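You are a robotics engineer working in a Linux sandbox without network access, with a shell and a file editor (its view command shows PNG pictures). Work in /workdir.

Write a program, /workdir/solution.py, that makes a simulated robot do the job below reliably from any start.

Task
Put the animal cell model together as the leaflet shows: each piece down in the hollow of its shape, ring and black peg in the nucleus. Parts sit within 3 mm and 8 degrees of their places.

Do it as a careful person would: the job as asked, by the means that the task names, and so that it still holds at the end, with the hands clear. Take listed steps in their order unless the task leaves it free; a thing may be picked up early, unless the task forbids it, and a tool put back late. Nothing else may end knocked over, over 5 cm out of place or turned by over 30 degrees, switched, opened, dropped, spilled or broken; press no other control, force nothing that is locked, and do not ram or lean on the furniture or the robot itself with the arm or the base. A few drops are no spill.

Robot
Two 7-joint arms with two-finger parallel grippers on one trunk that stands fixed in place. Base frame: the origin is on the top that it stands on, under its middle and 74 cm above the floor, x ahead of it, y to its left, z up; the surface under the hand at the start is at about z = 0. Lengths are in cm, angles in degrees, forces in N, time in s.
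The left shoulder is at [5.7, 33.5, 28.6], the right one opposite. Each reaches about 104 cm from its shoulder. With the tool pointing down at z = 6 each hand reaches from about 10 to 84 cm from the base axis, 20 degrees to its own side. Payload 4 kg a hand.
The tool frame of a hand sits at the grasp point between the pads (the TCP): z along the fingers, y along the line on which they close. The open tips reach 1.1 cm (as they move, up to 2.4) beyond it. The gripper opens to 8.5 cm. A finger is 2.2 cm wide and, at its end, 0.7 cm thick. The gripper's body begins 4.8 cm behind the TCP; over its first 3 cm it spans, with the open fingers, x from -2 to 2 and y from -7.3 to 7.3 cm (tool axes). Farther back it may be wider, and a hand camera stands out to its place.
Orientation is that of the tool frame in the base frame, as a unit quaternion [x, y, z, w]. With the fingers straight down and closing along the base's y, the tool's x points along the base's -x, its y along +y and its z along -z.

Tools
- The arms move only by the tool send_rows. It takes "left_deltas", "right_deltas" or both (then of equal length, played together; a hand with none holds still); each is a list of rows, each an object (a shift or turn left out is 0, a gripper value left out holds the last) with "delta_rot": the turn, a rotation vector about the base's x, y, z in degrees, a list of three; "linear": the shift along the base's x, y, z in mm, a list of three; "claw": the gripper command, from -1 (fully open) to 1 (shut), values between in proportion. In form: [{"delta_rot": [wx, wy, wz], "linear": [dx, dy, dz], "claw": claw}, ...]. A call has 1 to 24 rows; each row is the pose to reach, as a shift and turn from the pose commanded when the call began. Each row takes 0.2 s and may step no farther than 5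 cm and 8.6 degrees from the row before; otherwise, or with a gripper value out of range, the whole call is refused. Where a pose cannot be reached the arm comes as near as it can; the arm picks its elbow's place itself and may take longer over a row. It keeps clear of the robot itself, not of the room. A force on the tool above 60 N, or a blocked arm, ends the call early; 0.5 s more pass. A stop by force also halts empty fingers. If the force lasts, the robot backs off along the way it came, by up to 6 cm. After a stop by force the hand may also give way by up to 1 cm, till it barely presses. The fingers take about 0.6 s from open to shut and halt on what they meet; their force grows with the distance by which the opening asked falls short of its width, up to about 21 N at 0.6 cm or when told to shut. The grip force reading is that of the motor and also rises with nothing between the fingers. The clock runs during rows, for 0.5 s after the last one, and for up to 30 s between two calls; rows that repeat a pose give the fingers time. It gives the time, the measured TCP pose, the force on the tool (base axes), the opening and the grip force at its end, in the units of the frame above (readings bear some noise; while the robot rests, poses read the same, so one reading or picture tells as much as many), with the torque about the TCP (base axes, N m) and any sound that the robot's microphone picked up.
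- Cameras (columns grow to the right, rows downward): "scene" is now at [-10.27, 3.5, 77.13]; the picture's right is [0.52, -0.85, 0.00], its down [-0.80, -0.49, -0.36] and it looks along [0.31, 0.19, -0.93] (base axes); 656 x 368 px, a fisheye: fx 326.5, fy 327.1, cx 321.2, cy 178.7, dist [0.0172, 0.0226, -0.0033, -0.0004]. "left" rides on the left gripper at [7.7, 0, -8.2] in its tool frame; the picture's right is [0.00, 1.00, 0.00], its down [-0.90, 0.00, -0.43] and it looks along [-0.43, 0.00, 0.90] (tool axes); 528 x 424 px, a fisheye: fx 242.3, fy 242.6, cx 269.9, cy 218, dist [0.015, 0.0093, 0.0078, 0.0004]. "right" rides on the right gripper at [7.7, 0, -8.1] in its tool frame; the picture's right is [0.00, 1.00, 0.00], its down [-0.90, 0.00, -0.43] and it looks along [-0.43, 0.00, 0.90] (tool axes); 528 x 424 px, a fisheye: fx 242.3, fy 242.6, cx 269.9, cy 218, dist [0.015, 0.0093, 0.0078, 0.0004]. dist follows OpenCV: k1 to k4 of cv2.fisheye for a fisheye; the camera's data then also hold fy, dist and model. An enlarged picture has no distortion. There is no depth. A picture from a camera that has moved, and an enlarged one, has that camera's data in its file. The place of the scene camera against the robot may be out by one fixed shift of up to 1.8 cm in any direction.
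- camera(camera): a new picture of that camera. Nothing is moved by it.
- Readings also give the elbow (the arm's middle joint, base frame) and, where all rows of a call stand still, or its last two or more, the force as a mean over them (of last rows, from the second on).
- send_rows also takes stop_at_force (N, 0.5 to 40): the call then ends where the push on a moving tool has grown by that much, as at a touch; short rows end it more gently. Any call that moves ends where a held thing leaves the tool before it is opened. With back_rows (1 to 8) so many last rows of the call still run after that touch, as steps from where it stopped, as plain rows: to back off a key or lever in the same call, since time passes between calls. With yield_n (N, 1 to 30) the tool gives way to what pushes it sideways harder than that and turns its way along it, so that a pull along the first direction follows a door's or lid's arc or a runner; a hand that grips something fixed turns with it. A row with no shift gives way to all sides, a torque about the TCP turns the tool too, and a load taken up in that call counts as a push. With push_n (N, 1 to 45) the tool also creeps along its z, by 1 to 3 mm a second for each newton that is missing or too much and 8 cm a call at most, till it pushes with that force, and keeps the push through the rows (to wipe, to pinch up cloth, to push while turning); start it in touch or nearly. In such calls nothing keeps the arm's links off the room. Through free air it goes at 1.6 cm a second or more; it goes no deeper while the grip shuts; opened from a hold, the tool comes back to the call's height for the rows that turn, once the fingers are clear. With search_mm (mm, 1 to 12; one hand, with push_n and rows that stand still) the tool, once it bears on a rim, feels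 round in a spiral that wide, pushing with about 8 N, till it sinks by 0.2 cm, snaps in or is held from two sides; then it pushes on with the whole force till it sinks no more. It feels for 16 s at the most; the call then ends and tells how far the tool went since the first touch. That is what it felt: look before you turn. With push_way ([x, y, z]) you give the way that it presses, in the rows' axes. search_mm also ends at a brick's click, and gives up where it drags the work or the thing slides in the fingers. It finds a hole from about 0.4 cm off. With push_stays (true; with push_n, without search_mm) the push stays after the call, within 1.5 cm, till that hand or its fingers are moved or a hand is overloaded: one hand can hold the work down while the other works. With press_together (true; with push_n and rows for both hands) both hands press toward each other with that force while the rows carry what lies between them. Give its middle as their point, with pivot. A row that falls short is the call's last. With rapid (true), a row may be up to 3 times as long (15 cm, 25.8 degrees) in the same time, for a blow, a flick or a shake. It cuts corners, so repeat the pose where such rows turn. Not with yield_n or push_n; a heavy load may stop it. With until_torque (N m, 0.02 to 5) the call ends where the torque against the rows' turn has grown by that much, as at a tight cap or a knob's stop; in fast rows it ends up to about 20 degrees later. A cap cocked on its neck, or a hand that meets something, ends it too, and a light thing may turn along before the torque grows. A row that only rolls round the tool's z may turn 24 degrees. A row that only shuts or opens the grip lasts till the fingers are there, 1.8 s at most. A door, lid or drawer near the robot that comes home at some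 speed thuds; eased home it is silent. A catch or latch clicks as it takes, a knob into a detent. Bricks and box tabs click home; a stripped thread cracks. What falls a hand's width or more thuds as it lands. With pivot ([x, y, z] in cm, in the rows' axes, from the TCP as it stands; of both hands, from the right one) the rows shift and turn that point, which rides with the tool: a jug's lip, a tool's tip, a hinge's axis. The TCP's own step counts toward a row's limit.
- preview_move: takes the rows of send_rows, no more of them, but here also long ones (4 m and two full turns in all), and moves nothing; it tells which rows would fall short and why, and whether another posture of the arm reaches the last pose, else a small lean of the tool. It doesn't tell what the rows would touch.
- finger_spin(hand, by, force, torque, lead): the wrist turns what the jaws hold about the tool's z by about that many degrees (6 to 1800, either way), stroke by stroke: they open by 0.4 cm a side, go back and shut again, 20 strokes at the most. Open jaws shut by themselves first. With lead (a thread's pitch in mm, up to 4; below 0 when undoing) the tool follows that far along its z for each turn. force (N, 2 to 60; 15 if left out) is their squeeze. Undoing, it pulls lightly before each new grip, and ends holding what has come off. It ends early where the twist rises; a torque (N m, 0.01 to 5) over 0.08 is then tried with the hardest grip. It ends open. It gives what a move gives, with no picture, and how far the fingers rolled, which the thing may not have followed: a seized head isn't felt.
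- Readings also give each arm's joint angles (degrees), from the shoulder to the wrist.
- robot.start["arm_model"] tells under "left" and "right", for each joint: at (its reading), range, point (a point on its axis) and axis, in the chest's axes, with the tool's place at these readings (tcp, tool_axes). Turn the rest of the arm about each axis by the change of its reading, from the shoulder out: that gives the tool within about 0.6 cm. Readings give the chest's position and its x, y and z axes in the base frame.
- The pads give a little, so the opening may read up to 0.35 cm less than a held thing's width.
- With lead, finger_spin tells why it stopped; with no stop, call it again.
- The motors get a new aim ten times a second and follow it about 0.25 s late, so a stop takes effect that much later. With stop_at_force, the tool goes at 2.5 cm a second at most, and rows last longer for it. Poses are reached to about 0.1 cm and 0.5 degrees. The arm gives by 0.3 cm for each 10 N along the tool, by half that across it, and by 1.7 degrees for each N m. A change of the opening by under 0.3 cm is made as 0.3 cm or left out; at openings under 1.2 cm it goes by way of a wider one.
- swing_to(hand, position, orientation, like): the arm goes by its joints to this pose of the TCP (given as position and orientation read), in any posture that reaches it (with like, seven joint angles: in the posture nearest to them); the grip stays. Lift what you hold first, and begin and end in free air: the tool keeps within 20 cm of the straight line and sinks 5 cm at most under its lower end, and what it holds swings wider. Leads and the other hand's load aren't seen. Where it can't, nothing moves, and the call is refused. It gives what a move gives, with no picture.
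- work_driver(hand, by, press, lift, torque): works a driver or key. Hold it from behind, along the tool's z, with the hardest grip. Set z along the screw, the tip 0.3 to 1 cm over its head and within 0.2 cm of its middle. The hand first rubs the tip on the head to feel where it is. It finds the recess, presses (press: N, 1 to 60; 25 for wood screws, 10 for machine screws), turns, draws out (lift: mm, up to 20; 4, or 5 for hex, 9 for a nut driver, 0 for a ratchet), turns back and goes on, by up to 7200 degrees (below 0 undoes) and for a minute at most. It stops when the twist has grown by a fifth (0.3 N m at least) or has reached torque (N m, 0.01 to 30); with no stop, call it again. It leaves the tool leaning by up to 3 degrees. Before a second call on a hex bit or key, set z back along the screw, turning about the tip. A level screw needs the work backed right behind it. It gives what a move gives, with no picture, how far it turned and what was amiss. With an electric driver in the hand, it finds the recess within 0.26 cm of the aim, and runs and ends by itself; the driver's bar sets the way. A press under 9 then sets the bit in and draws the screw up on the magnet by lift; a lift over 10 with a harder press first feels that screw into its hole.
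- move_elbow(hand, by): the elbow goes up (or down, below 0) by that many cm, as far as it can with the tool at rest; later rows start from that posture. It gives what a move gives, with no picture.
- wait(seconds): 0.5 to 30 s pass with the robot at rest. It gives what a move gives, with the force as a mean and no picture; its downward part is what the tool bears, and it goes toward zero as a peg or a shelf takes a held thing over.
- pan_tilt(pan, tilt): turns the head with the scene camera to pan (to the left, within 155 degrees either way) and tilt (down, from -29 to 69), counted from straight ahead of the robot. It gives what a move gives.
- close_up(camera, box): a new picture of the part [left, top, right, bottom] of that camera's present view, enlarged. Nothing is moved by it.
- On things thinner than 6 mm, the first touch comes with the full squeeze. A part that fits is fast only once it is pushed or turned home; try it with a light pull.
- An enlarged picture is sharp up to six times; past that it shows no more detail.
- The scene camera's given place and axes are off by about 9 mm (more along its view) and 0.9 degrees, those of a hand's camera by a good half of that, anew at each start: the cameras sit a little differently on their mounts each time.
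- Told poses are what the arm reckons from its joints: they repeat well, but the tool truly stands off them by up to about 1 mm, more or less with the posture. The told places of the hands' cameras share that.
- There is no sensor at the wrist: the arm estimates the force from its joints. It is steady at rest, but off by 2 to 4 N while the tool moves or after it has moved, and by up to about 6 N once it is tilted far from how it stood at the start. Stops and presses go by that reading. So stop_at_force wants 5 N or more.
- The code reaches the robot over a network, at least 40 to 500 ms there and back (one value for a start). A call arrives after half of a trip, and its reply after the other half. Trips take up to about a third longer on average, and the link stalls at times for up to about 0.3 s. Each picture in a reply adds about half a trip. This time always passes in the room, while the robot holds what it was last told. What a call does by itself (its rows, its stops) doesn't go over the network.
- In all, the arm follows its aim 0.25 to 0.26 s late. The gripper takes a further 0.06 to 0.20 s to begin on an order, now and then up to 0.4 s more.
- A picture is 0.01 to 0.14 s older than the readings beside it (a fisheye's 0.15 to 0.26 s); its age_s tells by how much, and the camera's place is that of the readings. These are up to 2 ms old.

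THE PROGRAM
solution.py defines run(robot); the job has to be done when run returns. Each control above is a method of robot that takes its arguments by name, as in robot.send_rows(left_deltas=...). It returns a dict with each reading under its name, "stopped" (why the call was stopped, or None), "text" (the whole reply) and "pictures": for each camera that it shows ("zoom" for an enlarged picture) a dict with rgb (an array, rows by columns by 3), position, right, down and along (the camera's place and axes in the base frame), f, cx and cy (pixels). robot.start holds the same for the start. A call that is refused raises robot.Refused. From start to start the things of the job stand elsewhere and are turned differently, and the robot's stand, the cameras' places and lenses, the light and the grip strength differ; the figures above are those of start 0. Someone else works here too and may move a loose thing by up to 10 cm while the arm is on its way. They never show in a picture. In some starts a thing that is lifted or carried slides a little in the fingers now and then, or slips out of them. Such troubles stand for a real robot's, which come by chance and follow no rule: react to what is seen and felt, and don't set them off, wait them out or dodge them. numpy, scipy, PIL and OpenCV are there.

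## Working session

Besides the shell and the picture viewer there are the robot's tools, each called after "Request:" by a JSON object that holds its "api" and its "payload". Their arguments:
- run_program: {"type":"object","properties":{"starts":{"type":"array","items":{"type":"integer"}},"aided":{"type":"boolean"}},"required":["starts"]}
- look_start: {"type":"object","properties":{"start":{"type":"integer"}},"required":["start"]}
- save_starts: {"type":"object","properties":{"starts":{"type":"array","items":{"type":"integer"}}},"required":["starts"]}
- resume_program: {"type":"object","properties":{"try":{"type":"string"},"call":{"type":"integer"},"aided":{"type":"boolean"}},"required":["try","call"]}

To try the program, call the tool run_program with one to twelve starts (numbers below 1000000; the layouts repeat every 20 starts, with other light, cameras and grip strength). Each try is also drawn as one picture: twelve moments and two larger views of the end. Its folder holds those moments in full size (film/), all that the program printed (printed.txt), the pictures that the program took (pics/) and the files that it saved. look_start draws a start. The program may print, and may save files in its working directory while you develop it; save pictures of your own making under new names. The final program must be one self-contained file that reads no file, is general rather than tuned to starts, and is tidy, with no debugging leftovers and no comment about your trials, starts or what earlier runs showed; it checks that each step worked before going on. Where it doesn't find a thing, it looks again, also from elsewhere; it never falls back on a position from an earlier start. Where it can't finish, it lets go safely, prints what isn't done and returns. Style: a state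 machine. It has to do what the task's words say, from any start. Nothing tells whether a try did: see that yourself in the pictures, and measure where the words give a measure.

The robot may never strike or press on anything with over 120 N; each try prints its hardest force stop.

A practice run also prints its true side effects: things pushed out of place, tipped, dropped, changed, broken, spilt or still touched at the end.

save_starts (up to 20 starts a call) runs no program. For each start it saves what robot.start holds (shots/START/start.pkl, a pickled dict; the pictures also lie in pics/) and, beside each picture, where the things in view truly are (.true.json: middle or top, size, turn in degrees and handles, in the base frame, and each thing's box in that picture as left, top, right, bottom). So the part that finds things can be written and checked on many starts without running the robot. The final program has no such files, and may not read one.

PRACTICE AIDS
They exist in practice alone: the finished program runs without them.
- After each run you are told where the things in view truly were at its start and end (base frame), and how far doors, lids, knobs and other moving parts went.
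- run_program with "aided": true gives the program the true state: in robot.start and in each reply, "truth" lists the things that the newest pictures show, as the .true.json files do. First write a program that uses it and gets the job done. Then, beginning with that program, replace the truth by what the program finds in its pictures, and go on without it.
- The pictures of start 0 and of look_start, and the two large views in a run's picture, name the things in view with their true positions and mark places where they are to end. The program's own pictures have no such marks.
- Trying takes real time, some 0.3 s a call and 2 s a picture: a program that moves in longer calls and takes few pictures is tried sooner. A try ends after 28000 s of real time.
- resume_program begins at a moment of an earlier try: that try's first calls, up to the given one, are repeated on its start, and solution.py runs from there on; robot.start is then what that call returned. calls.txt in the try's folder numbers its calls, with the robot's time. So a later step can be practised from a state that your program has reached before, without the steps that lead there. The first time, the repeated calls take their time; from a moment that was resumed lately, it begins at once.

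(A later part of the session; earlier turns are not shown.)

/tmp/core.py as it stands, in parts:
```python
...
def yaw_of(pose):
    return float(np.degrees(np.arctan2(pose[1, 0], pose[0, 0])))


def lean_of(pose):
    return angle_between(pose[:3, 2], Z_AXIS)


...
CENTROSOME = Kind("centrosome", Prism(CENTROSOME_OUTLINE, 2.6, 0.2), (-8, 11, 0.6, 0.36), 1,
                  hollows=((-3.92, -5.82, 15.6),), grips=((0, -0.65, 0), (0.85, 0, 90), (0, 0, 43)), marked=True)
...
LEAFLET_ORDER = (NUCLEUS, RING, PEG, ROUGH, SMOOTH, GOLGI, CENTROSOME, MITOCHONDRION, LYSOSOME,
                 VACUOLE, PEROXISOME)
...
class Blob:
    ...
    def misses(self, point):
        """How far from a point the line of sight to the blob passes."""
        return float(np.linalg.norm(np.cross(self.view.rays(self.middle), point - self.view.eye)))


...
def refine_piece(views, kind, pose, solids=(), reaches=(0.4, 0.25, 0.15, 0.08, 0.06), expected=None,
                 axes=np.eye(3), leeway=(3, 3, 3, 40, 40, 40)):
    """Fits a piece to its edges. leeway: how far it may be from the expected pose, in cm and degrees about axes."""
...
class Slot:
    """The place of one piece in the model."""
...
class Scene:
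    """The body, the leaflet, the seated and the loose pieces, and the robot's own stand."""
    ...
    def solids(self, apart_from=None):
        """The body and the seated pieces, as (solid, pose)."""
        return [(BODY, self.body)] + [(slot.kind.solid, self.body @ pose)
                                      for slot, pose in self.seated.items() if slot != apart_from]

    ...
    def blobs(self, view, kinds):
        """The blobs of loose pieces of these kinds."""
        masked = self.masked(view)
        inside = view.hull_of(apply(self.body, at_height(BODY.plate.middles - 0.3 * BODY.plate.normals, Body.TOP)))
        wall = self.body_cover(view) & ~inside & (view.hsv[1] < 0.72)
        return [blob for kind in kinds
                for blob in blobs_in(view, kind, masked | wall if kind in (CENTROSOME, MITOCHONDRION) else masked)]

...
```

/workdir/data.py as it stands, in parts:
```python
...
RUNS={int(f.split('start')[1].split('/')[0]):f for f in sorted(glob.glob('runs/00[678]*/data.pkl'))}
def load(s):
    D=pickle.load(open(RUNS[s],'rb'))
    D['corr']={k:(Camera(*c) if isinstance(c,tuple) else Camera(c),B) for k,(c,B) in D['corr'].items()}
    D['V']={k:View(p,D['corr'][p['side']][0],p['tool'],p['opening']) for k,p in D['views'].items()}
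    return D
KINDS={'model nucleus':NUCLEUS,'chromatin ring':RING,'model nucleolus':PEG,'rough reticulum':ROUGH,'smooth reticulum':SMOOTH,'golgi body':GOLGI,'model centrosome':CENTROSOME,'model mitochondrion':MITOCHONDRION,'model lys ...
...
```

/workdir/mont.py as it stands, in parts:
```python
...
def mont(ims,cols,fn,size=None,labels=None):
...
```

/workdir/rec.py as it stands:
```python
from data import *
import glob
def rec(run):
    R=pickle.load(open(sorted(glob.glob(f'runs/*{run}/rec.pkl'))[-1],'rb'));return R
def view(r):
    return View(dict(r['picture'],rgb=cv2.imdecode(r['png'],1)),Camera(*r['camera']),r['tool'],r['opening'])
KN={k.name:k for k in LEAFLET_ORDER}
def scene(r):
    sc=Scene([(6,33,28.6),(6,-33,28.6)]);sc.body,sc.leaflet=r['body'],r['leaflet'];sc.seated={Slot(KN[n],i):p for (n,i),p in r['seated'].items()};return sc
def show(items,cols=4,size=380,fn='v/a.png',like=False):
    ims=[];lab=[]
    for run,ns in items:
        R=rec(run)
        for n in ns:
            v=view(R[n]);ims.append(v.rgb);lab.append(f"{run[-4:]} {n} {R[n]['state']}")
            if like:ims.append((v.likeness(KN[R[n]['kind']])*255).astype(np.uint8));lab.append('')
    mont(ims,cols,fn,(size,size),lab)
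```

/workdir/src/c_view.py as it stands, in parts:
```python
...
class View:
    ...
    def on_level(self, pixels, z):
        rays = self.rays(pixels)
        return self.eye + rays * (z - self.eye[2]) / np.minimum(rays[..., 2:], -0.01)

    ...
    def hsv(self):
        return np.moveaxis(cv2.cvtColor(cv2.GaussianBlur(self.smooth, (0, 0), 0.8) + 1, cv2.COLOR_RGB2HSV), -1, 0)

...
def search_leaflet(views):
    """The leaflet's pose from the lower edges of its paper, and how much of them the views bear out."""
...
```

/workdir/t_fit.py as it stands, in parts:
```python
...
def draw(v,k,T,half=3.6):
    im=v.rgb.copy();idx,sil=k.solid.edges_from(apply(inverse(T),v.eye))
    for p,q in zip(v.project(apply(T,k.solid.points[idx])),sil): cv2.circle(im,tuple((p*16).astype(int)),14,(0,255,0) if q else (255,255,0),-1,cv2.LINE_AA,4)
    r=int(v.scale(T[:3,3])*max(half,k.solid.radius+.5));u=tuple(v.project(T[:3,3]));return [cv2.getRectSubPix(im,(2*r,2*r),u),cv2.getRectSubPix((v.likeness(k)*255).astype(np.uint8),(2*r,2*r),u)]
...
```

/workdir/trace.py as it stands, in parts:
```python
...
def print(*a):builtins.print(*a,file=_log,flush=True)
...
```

```bash
cd /workdir && sed -n '228,350p' runs/009_start4/log.txt | cut -c1-170
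```

```text
    body [144] [-0.06, 0.04, 0.05] -0.0 s0.79 n116
    feel True [-0.02, -0.03, 0.0] F [1.1, -0.8, 1.1] w 2.6
    refit [145] centro q0.91 n49 [0.04, 0.01, 0.01] [-0.1, 0.8, 0.2]
    body [145] [0.05, 0.0, -0.07] -0.1 s0.75 n85
    feel True [0.02, -0.04, -0.01] F [1.3, -0.6, 1.5] w 2.6
443 r centro align->INSERT cpu0.2 
    ! send_rows stopped in row 5 (right hand): the force on the tool changed by as much as was asked; the commanded pose now l
    feel False [-0.04, 0.05, 0.66] F [1.2, -0.4, 1.7] w 2.6
446 r centro insert->ALIGN cpu0.0 
    refit [146] centro q0.87 n47 [-0.01, -0.02, -0.04] [0.1, 1.1, -0.0]
    body [146] [-0.05, 0.0, 0.03] 0.0 s0.69 n91
    feel True [-0.06, 0.0, 0.01] F [0.8, -0.1, 2.0] w 2.6
    refit [147] centro q0.56 n49 [0.12, 0.02, 0.1] [0.1, 8.4, -0.2]
    body [147] [-0.02, 0.02, 0.01] -0.0 s0.76 n89
    feel True [0.05, -0.02, -0.01] F [2.0, 0.1, 1.7] w 2.6
449 r centro align->INSERT cpu0.3 
    feel True [0.08, -0.01, 0.03] F [4.9, -0.6, 2.4] w 2.6
    grip 3.8 -> 3.8 0.1
454 r centro insert->CHECK cpu0.0 
    body [148] [0.04, -0.07, -0.0] 0.1 s0.81 n164
    refit [148] centro q0.58 n46 [0.16, -0.01, -0.0] [0.0, -0.0, 0.9]
454 r centro check->CHOOSE cpu0.1 
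454 r mitoch choose->INSPECT cpu0.0 [38.0, -32.0, 2.0]
462 r mitoch inspect->CHOOSE cpu0.3 
462 r mitoch choose->INSPECT cpu0.0 [41.0, -47.0, 2.0]
    fit [151, 152] q0.85 [41.09, -46.75, 1.47] lean 14
467 r mitoch inspect->PLAN cpu0.9 
467 r mitoch plan->GRASP cpu0.0 slot [39.0, -5.0] tilt -14/0 w4.52 +1.7/1.2 c2.8
    refit [153] mitoch q0.85 n72 [0.06, 0.06, 0.0] [-0.0, 0.0, 0.2]
    feel True [-0.0, -0.01, -0.01] F [1.0, -1.2, 1.0] w 6.24
    grip 0 -> 4.52 22.7
477 r mitoch grasp->CARRY cpu0.1 
482 r mitoch carry->ALIGN cpu0.0 
    refit [154] mitoch q0.86 n48 [-0.0, -0.02, -0.08] [-0.1, 0.0, 0.2]
    body [154] [-0.02, 0.03, 0.03] -0.1 s0.93 n79
    feel True [-0.05, 0.03, 0.01] F [1.9, -1.4, 1.6] w 4.52
    refit [155] mitoch q0.89 n48 [0.07, -0.0, -0.02] [-0.1, 0.2, 0.1]
    body [155] [0.01, -0.01, -0.05] 0.0 s0.87 n54
    feel True [-0.02, -0.04, 0.04] F [1.8, -1.0, 1.3] w 4.52
486 r mitoch align->INSERT cpu0.2 
    feel True [0.08, 0.03, 0.04] F [1.1, -1.5, 3.8] w 4.52
    grip 5.72 -> 5.72 0.1
490 r mitoch insert->CHECK cpu0.0 
    body [156] [-0.04, 0.02, -0.06] -0.1 s0.83 n68
    refit [156] mitoch q0.73 n52 [0.06, 0.01, 0.0] [-0.0, 0.0, 0.1]
490 r mitoch check->CHOOSE cpu0.1 
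490 r mitoch choose->INSPECT cpu0.0 [17.0, -1.0, 4.0]
    body [157, 158] [0.09, 0.01, 0.09] -0.0 s0.75 n211
    fit [157, 158] q0.50 [16.76, -1.27, 2.54] lean 170
    fit [157, 158, 159, 160] q0.53 [16.72, -1.31, 2.47] lean 173
507 r mitoch inspect->PLAN cpu2.9 
517 l mitoch plan->INSPECT cpu0.4 
    body [161, 162] [0.07, -0.04, 0.08] -0.0 s0.80 n201
    fit [161, 162] q0.52 [16.75, -1.34, 2.33] lean 167
    fit [161, 162, 163, 164] q0.50 [16.75, -1.36, 2.41] lean 168
540 l mitoch inspect->PLAN cpu2.7 
540 l mitoch plan->CHOOSE cpu0.3 
540 l mitoch choose->INSPECT cpu0.0 [28.0, 5.0, 4.0]
    body [165, 166] [-0.03, 0.01, -0.15] -0.1 s0.81 n238
    fit [165, 166] q0.65 [28.08, 5.0, 2.76] lean 158
    fit [165, 166, 167, 169] q0.39 [28.16, 4.8, 2.54] lean 165
560 l mitoch inspect->CHOOSE cpu2.5 
560 l mitoch choose->INSPECT cpu0.0 [32.0, -27.0, 2.0]
    fit [170, 171] q0.84 [32.38, -27.26, 2.06] lean 0
567 l mitoch inspect->PLAN cpu0.9 
567 l mitoch plan->GRASP cpu0.0 slot [28.0, 5.0] tilt 0/0 w2.07 +1.7/1.2 c1.4
    refit [172] mitoch q0.91 n73 [0.02, -0.05, -0.0] [-0.0, 0.0, -0.0]
    feel True [0.02, -0.0, -0.09] F [0.9, 1.0, -1.3] w 3.8
    grip 0 -> 2.08 23.6
576 l mitoch grasp->CARRY cpu0.1 
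580 l mitoch carry->ALIGN cpu0.0 
    refit [173] mitoch q0.37 n35 [-0.05, 0.04, -0.04] [0.1, 0.2, 0.4]
    body [173] [-0.0, 0.03, 0.08] 0.1 s0.82 n64
    ! send_rows stopped in row 4 (left hand): the force on the tool changed by as much as was asked; the commanded pose now li
    feel False [-0.05, 0.03, 0.35] F [0.5, 0.4, -1.9] w 2.08
    refit [174] mitoch q0.51 n36 [-0.03, 0.01, -0.03] [0.0, 0.6, 0.1]
    body [174] [-0.0, 0.01, 0.02] -0.0 s0.86 n59
    ! send_rows stopped in row 3 (left hand): the force on the tool changed by as much as was asked; the commanded pose now li
    feel False [0.06, -0.06, 0.54] F [1.7, 0.6, -2.2] w 2.08
587 l mitoch align->INSERT cpu0.2 
    ! send_rows stopped in row 5 (left hand): the force on the tool changed by as much as was asked; the commanded pose now li
    feel False [0.02, -0.01, 1.79] F [1.0, 0.8, -2.3] w 2.08
590 l mitoch insert->ALIGN cpu0.0 
    refit [175] mitoch q0.54 n35 [-0.02, -0.0, -0.0] [0.1, 0.4, -0.0]
    body [175] [-0.02, 0.02, -0.03] -0.0 s0.78 n59
    ! send_rows stopped in row 4 (left hand): the force on the tool changed by as much as was asked; the commanded pose now li
    feel False [-0.0, -0.03, 0.41] F [0.6, 1.0, -0.3] w 2.08
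    refit [176] mitoch q0.48 n36 [0.02, -0.02, 0.0] [0.0, -0.7, -0.1]
    body [176] [0.03, -0.0, 0.01] 0.1 s0.84 n59
    ! send_rows stopped in row 3 (left hand): the force on the tool changed by as much as was asked; the commanded pose now li
    feel False [0.06, -0.01, 0.55] F [0.6, 1.0, -0.2] w 2.08
596 l mitoch align->INSERT cpu0.2 
    ! send_rows stopped in row 5 (left hand): the force on the tool changed by as much as was asked; the commanded pose now li
    feel False [0.03, 0.0, 1.79] F [0.5, 0.3, -1.1] w 2.08
    ! send_rows stopped in row 2 (left hand): it sank and bears again, or is held from two sides; the commanded pose is now th
    ! search nt since the first touch: [0.21, 0.34, -1.49] chest position: [0.01, 0.02, 28.58] chest axes: [[1.0, 0.0, 0.0], [0.0, 1.0, 0.0], [0.0, 0.0, 1.0]] head pan, t
    grip 3.27 -> 3.28 0.1
615 l mitoch insert->CHECK cpu0.1 
    body [177] [-0.03, 0.01, 0.05] -0.0 s0.70 n66
    refit [177] mitoch q0.38 n69 [0.13, 0.03, 0.0] [0.0, 0.0, -4.0]
    body [178, 179] [0.01, -0.04, -0.1] -0.0 s0.63 n168
    refit [178, 179] mitoch q0.64 n147 [0.25, -0.03, 0.42] [-4.5, -11.9, -2.4]
620 l mitoch check->INSPECT cpu0.4 
    body [180, 181] [0.02, -0.02, 0.06] 0.0 s0.73 n206
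    fit [180, 181] q0.56 [28.42, 4.93, 4.21] lean 17
    fit [180, 181, 182] q0.67 [28.48, 4.96, 4.23] lean 14
631 l mitoch inspect->PLAN cpu2.5 
631 l mitoch plan->GRASP cpu0.0 slot [28.0, 5.0] tilt 14/0 w2.07 +1.7/1.2 c1.1
    refit [183] mitoch q0.79 n71 [-0.02, 0.04, -0.0] [-0.0, -0.0, -0.1]
    feel True [0.03, 0.08, -0.07] F [1.3, 2.1, -1.0] w 3.76
    grip 0 -> 2.12 22.9
641 l mitoch grasp->CARRY cpu0.1 
643 l mitoch carry->ALIGN cpu0.0 
    refit [184] mitoch q0.81 n39 [-0.02, -0.07, -0.03] [-0.3, 0.3, -0.0]
    body [184] [-0.0, 0.04, 0.01] 0.0 s0.66 n51
    feel True [0.04, 0.01, -0.08] F [2.4, 1.7, -0.2] w 2.12
    refit [185] mitoch q0.76 n39 [0.02, -0.0, -0.02] [-0.1, -0.3, -0.2]
    body [185] [0.02, -0.0, 0.02] -0.0 s0.62 n39
    feel True [-0.07, 0.03, -0.01] F [2.2, 0.8, -1.3] w 2.12
647 l mitoch align->INSERT cpu0.2 
    feel True [0.02, -0.01, 0.03] F [0.8, 0.8, -1.8] w 2.12
    grip 3.27 -> 3.32 0.1
651 l mitoch insert->CHECK cpu0.0 
```

```bash
cd /workdir && cat > t1.py <<'E'
from rec import *
show([('009_start4',[149,157,165,170,171,172,173,174,175,177,178,179,144,147,148])],5,370)
R=rec('009_start4')
for n in (170,172,173,177):
    print(n,[(t['centre'],t['yaw'],t['tilt']) for t in R[n]['truth'] if 'mito' in t['name']],R[n]['tool'][:3,3].round(2))
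E
python3 t1.py
```

```text
170 [([40.2, 37.0, 1.9], 104.0, 0), ([32.2, -27.3, 1.9], -99.0, 0), ([39.1, -4.9, 3.7], -96.0, 0)] [ 28.2  -20.48  14.87]
172 [([40.2, 37.0, 1.9], 104.0, 0), ([32.2, -27.3, 1.9], -99.0, 0), ([39.1, -4.9, 3.7], -96.0, 0)] [ 32.21 -27.31   8.19]
173 [([40.2, 37.0, 1.9], 104.0, 0), ([28.6, 4.8, 7.9], -15.0, 10), ([39.1, -4.8, 3.7], -96.0, 0)] [28.2   4.9   9.09]
177 [([40.2, 37.0, 1.9], 104.0, 0), ([28.5, 4.8, 4.2], -15.0, 14), ([39.1, -4.9, 3.7], -96.0, 0)] [28.5   5.29 10.09]
```

View /workdir/v/a.png

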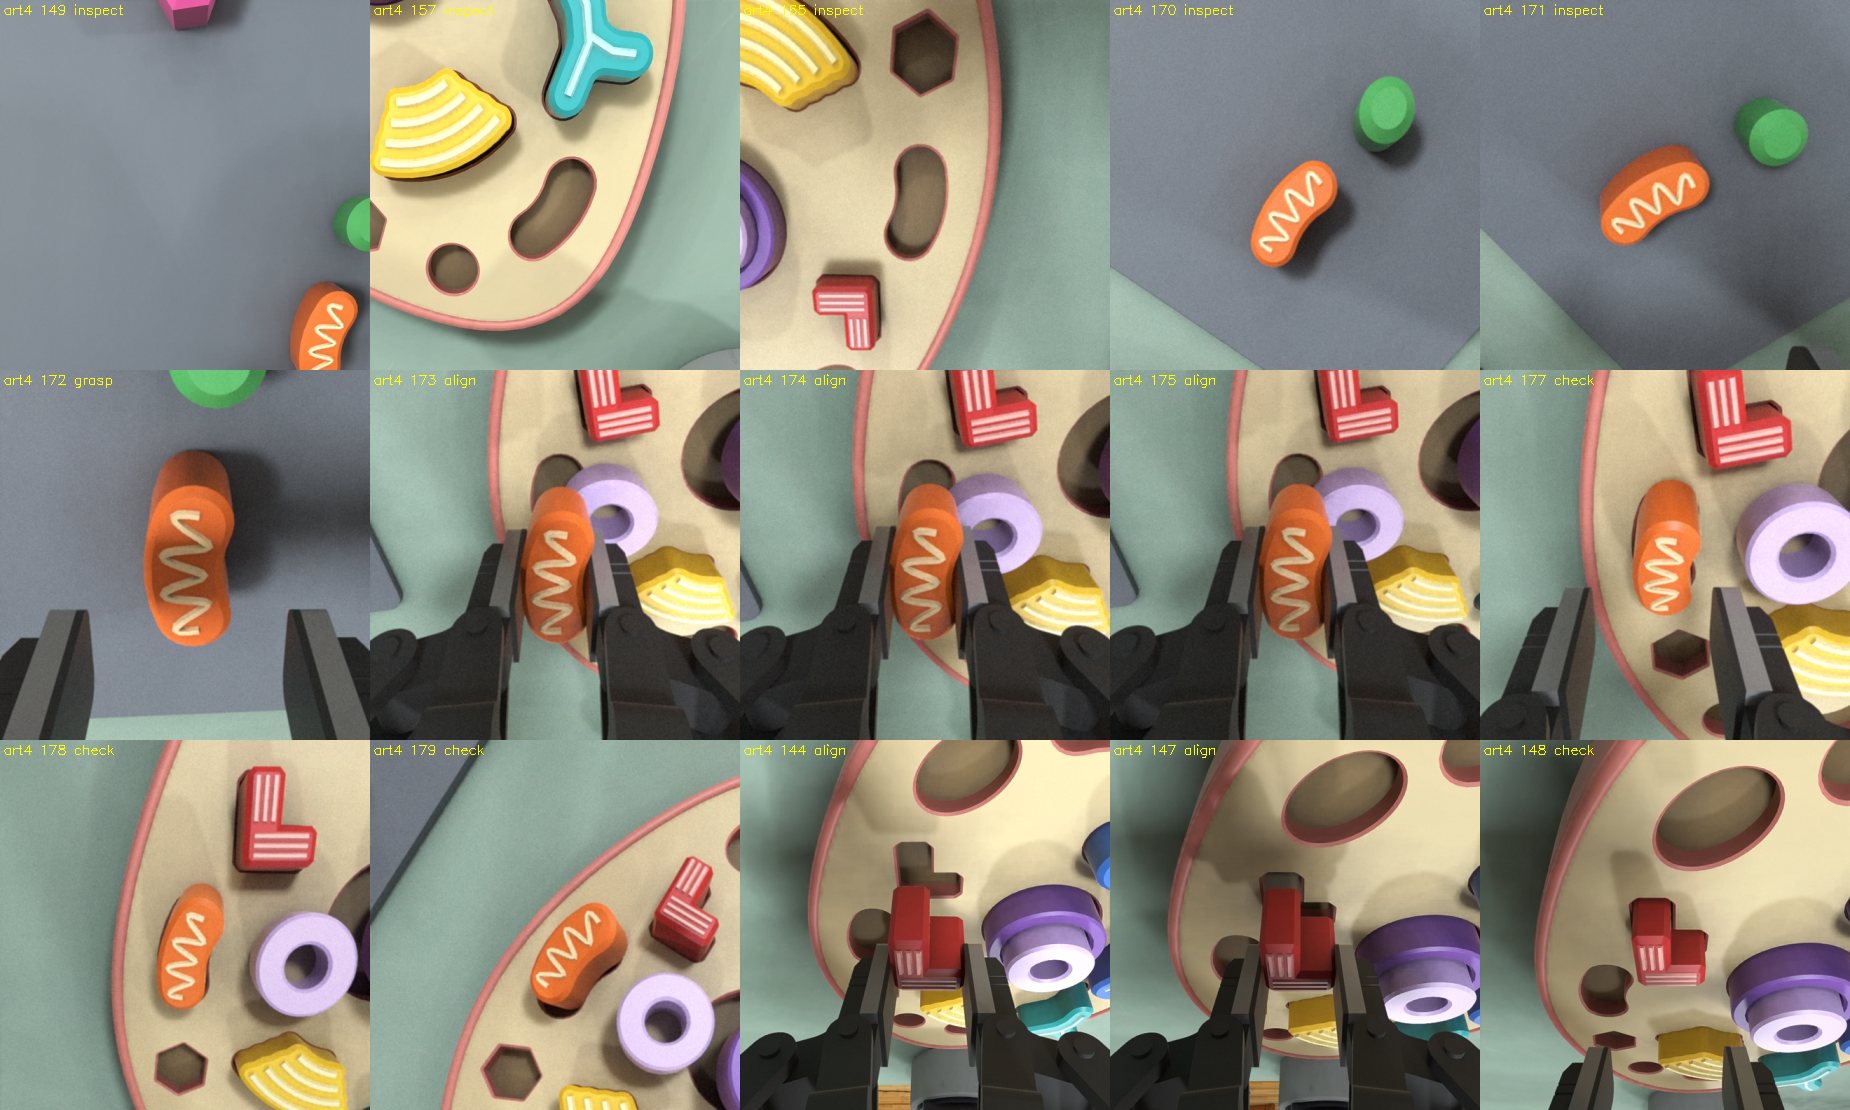

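```bash
cd /workdir && cat > t4.py <<'E'
from rec import *
from multiprocessing import Pool
import sys
def stats(v,sc,T,tag):
    out=[]
    for b in sc.blobs(v,LEAFLET_ORDER):
        f=cv2.fillPoly(np.zeros(v.size[::-1],np.uint8),[b.contour.astype(np.int32)],1)>0
        d=min([b.misses(np.array(t['centre'])) for t in T if KINDS.get(t['name']) is b.kind]+[99])
        other=[t['name'] for t in T if t['name'] in KINDS and b.misses(np.array(t['centre']))<1.8]
        out.append((b.kind.name,d<2.2,b.weight,np.percentile(v.hsv[1][f],80),np.median(v.hsv[2][f])/np.median(v.hsv[2]),tag,v.on_level(b.middle,2).round(),other))
    return out
def one(run):
    out=[]
    if isinstance(run,int):
        D=load(run);V=D['V'];sc=Scene([(5.7,33.5,28.6),(5.7,-33.5,28.6)]);sc.body=D['corr']['left'][1];sc.leaflet=search_leaflet([V[k] for k in('first','leaflet') if k in V])[0]
        for k,v in V.items():
            if k.startswith(('survey','tile')):out+=stats(v,sc,D['truth'],f'{run} {k}')
    else:
        R=rec(run)
        for n,r in enumerate(R[:200]):
            if r['state'] in('survey','seek','inspect') and (r['state']!='inspect' or n%3==0):out+=stats(view(r),scene(r),r['truth'],f'{run} {n}')
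    return out
if __name__=='__main__':
    O=sum(Pool(3).map(one,['009_start2','009_start3','009_start4']+list(RUNS)),[])
    pickle.dump(O,open('/tmp/o.pkl','wb'))
    for k in LEAFLET_ORDER:
        for t in (True,False):
            A=np.array([o[2:5] for o in O if o[0]==k.name and o[1]==t and o[2]>.2])
            if len(A):print(k.name[:8],t,len(A),*[n+str(np.percentile(A[:,i],[0,5,50,95,100]).round(2)) for i,n in enumerate(('w','sat','val'))])
E
time python3 t4.py
```

```text
nucleus True 47 w[0.21 0.3  1.   1.   1.01] sat[0.4  0.42 0.45 0.48 0.49] val[0.93 0.95 1.06 1.36 1.46]
chromati True 44 w[0.25 0.28 0.97 1.   1.01] sat[0.14 0.15 0.18 0.2  0.21] val[0.75 1.1  1.28 1.62 1.89]
chromati False 21 w[0.21 0.21 0.24 0.28 0.29] sat[0.13 0.14 0.17 0.2  0.24] val[0.26 0.32 0.43 0.61 0.63]
black pe True 86 w[0.39 0.4  0.99 1.   1.  ] sat[0.07 0.07 0.13 0.19 0.25] val[0.23 0.31 0.48 0.78 0.8 ]
black pe False 128 w[0.22 0.36 0.74 0.99 1.  ] sat[0.04 0.12 0.22 0.52 0.58] val[0.19 0.26 0.62 0.97 1.31]
rough re True 58 w[0.26 0.32 0.81 0.99 1.  ] sat[0.49 0.5  0.56 0.63 0.65] val[0.6  0.94 1.2  1.36 1.55]
smooth r True 63 w[0.21 0.36 0.92 1.   1.  ] sat[0.46 0.5  0.58 0.63 0.64] val[0.68 0.82 1.01 1.25 1.39]
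smooth r False 3 w[0.31 0.32 0.38 0.4  0.4 ] sat[0.44 0.44 0.44 0.44 0.44] val[0.76 0.77 0.83 0.88 0.88]
golgi bo True 57 w[0.22 0.31 0.75 0.94 0.97] sat[0.52 0.54 0.66 0.76 0.8 ] val[1.02 1.2  1.35 1.51 1.9 ]
centroso True 56 w[0.26 0.38 0.89 1.   1.  ] sat[0.62 0.65 0.71 0.76 0.76] val[0.5  0.67 1.06 1.33 1.58]
mitochon True 195 w[0.2  0.22 0.85 1.   1.01] sat[0.6  0.65 0.74 0.79 0.82] val[0.69 1.06 1.39 1.67 2.07]
mitochon False 65 w[0.2  0.2  0.24 0.31 0.84] sat[0.41 0.44 0.51 0.65 0.85] val[0.41 0.51 0.73 0.86 0.88]
lysosome True 126 w[0.25 0.36 0.98 0.99 1.  ] sat[0.41 0.44 0.47 0.49 0.51] val[0.45 0.74 0.99 1.23 1.42]
vacuole True 59 w[0.23 0.38 0.96 0.99 1.  ] sat[0.02 0.02 0.03 0.05 0.05] val[1.03 1.31 1.48 1.66 2.  ]
vacuole False 27 w[0.21 0.22 0.33 0.69 0.76] sat[0.02 0.03 0.13 0.17 0.17] val[0.48 0.68 1.12 1.43 1.75]
peroxiso True 60 w[0.22 0.41 0.98 0.99 0.99] sat[0.42 0.46 0.54 0.61 0.62] val[0.8  1.02 1.3  1.71 1.89]
real	0m30.290s
user	0m54.742s
sys	0m3.273s
```

```bash
cd /workdir && cat > t1.py <<'E'
import pickle,numpy as np
O=pickle.load(open('/tmp/o.pkl','rb'))
for o in O:
    if not o[1] and o[2]>.42 and o[0]!='black peg':print(o[0][:6],np.round(o[2:5],2),*o[5:])
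from collections import Counter
print(Counter(tuple(o[7]) for o in O if o[0]=='black peg' and not o[1] and o[2]>.3))
for o in O:
    if not o[1] and o[2]>.3 and o[0]=='black peg' and not o[7]:print(o[0][:6],np.round(o[2:5],2),*o[5:])
print([np.round(o[2:5],2) for o in O if o[0]=='black peg' and not o[1] and o[2]>.3 and o[7]==['chromatin ring']][::4])
E
python3 t1.py
```

```text
vacuol [0.47 0.16 1.07] 009_start2 174 [40. 86.  2.] []
mitoch [0.84 0.78 0.42] 009_start2 192 [-8. 56.  2.] []
vacuol [0.53 0.02 0.69] 009_start4 66 [42. 40.  2.] []
vacuol [0.73 0.16 1.17] 009_start4 85 [44. 57.  2.] []
vacuol [0.76 0.17 1.13] 009_start4 88 [44. 67.  2.] []
vacuol [0.56 0.15 1.4 ] 009_start4 88 [31. 79.  2.] []
vacuol [0.59 0.17 1.12] 009_start4 116 [43. 72.  2.] []
vacuol [0.48 0.16 1.04] 5 survey_left_1 [41. 73.  2.] []
vacuol [0.42 0.07 1.01] 38 tile_right_1_0 [ 10. -30.   2.] []
Counter({('chromatin ring',): 60, ('model peroxisome',): 32, (): 29, ('model mitochondrion',): 1, ('rough reticulum',): 1})
black  [0.93 0.07 0.34] 009_start2 24 [32. 47.  2.] []
black  [0.36 0.15 0.86] 009_start3 17 [63. 23.  2.] []
black  [0.4  0.15 0.32] 009_start3 19 [34. 44.  2.] []
black  [0.98 0.15 0.32] 009_start3 20 [35. 44.  2.] []
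black  [0.75 0.15 0.32] 009_start4 15 [43. 36.  2.] []
black  [0.96 0.15 0.33] 009_start4 58 [44. 37.  2.] []
black  [0.99 0.14 0.27] 009_start4 63 [44. 38.  2.] []
black  [0.99 0.14 0.26] 009_start4 64 [44. 39.  2.] []
black  [0.4  0.13 0.26] 009_start4 66 [44. 38.  2.] []
black  [0.8  0.16 0.29] 009_start4 82 [43. 36.  2.] []
black  [0.98 0.16 0.26] 009_start4 84 [43. 36.  2.] []
black  [0.98 0.13 0.3 ] 009_start4 85 [44. 37.  2.] []
black  [0.96 0.17 0.31] 009_start4 110 [44. 37.  2.] []
black  [0.98 0.14 0.28] 009_start4 113 [44. 38.  2.] []
black  [0.99 0.13 0.27] 009_start4 115 [44. 38.  2.] []
black  [0.4  0.11 0.25] 009_start4 118 [44. 39.  2.] []
black  [0.97 0.13 0.3 ] 009_start4 123 [44. 38.  2.] []
black  [0.38 0.18 0.6 ] 13 tile_left_1_1 [29. 35.  2.] []
black  [0.38 0.2  0.37] 16 tile_left_0_1 [37. 34.  2.] []
black  [0.98 0.12 0.26] 16 survey_left_1 [48. 45.  2.] []
black  [0.99 0.06 0.24] 16 tile_left_1_1 [48. 45.  2.] []
black  [0.38 0.29 0.32] 16 tile_left_1_1 [39. 35.  2.] []
black  [0.4  0.31 0.73] 15 tile_left_0_0 [32. 25.  2.] []
black  [0.94 0.21 0.34] 20 tile_left_1_0 [28. 46.  2.] []
black  [0.38 0.17 0.34] 20 tile_left_1_1 [29. 47.  2.] []
black  [0.64 0.18 0.79] 26 tile_left_1_0 [23. 45.  2.] []
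black  [0.94 0.17 0.34] 29 tile_left_0_0 [32. 21.  2.] []
black  [0.92 0.12 0.35] 29 tile_left_0_1 [32. 21.  2.] []
black  [0.4  0.2  0.36] 38 tile_left_0_1 [32. 34.  2.] []
[array([0.38, 0.14, 1.31]), array([0.49, 0.33, 0.44]), array([0.99, 0.25, 0.29]), array([0.95, 0.17, 0.78]), array([0.77, 0.25, 0.33]), array([0.6 , 0.29, 0.52]), array([0.65, 0.38, 0.47]), array([0.98, 0.18, 0.67]), array([0.93, 0.2 , 0.78]), array([0.95, 0.19, 0.75]), array([0.83, 0.27, 0.74]), array([0.96, 0.16, 0.69]), array([0.71, 0.35, 0.56]), array([0.96, 0.2 , 0.66]), array([0.96, 0.13, 0.74])]
```

```bash
cd /workdir && cat > t1.py <<'E'
from rec import *
from t_fit import draw
R=rec('009_start4');ims=[]
for n in range(141,149):
    r=R[n];print(n,r['state'],[(t['centre'],t['yaw'],t['tilt']) for t in r['truth'] if 'centro' in t['name'] or 'model body' in t['name']],r['tool'][:3,3].round(2),r['opening'], None if r['in_hand'] is None else ((r['tool']@r['in_hand'])[:3,3].round(2),round(lean_of(r['tool']@r['in_hand']),1),round(yaw_of(r['tool']@r['in_hand']),1)))
    if r['in_hand'] is not None:
        v=view(r);f=refine_piece([v],CENTROSOME,r['tool']@r['in_hand'],scene(r).solids(),axes=r['tool'][:3,:3],leeway=(0.1, 0.1, 0.1, 1, 4, 1.5));ims+=draw(v,CENTROSOME,f.pose,2.8)
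print((r['body']@Slot(CENTROSOME,0).pose)[:3,3],yaw_of(r['body']@Slot(CENTROSOME,0).pose))
mont(ims,4,'v/a.png',(420,420),[])
E
python3 t1.py; sed -n '218,229p' runs/009_start4/log.txt
```

```text
141 inspect [([23.7, -41.2, 1.9], 140.0, 0), ([27.5, -2.8, 1.7], 163.0, 0)] [ 28.06 -37.71  12.2 ] 8.5 None
142 inspect [([23.7, -41.2, 1.9], 140.0, 0), ([27.5, -2.8, 1.7], 163.0, 0)] [ 26.38 -29.62  10.92] 8.5 None
143 grasp [([23.7, -41.2, 1.9], 140.0, 0), ([27.5, -2.8, 1.7], 163.0, 0)] [ 23.46 -40.81   8.36] 4.28 None
144 align [([33.0, 1.5, 6.9], 177.0, 2), ([27.5, -2.8, 1.7], 163.0, 0)] [32.4   1.57  9.3 ] 2.6 (array([32.83,  1.55,  6.94]), 0.2, 178.4)
145 align [([32.9, 1.5, 5.1], 178.0, 0), ([27.5, -2.8, 1.7], 163.0, 0)] [32.35  1.51  7.49] 2.6 (array([32.71,  1.54,  5.16]), 0.4, 178.3)
146 align [([33.0, 1.5, 5.9], 178.0, 2), ([27.5, -2.8, 1.7], 163.0, 0)] [32.47  1.54  8.23] 2.6 (array([32.85,  1.57,  5.87]), 0.1, 178.6)
147 align [([32.9, 1.5, 5.1], 178.0, 1), ([27.5, -2.8, 1.7], 163.0, 0)] [32.35  1.53  7.45] 2.6 (array([32.69,  1.56,  5.13]), 0.3, 178.2)
148 check [([32.8, 1.5, 3.7], 179.0, 0), ([27.5, -2.8, 1.7], 163.0, 0)] [32.61  1.61 10.25] 3.8 None
[32.72751245  1.58938461  3.72782361] 178.27151743633362
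414 r centro choose->INSPECT cpu0.0 [24.0, -41.0, 2.0]
    fit [141, 142] q0.87 [23.71, -41.08, 1.88] lean 0
423 r centro inspect->PLAN cpu0.9 
423 r centro plan->GRASP cpu0.0 slot [33.0, 2.0] tilt -20/-20 w2.60 +1.7/1.2 c8.0
    refit [143] centro q0.85 n67 [-0.11, -0.02, 0.0] [-0.0, 0.0, 0.5]
    feel True [0.03, 0.06, -0.05] F [0.9, 0.2, 1.5] w 4.28
    grip 0 -> 2.6 23.0
434 r centro grasp->CARRY cpu0.1 
438 r centro carry->ALIGN cpu0.0 
    refit [144] centro q0.83 n49 [-0.02, -0.01, -0.04] [-0.2, 1.0, 0.7]
    body [144] [-0.06, 0.04, 0.05] -0.0 s0.79 n116
    feel True [-0.02, -0.03, 0.0] F [1.1, -0.8, 1.1] w 2.6
```

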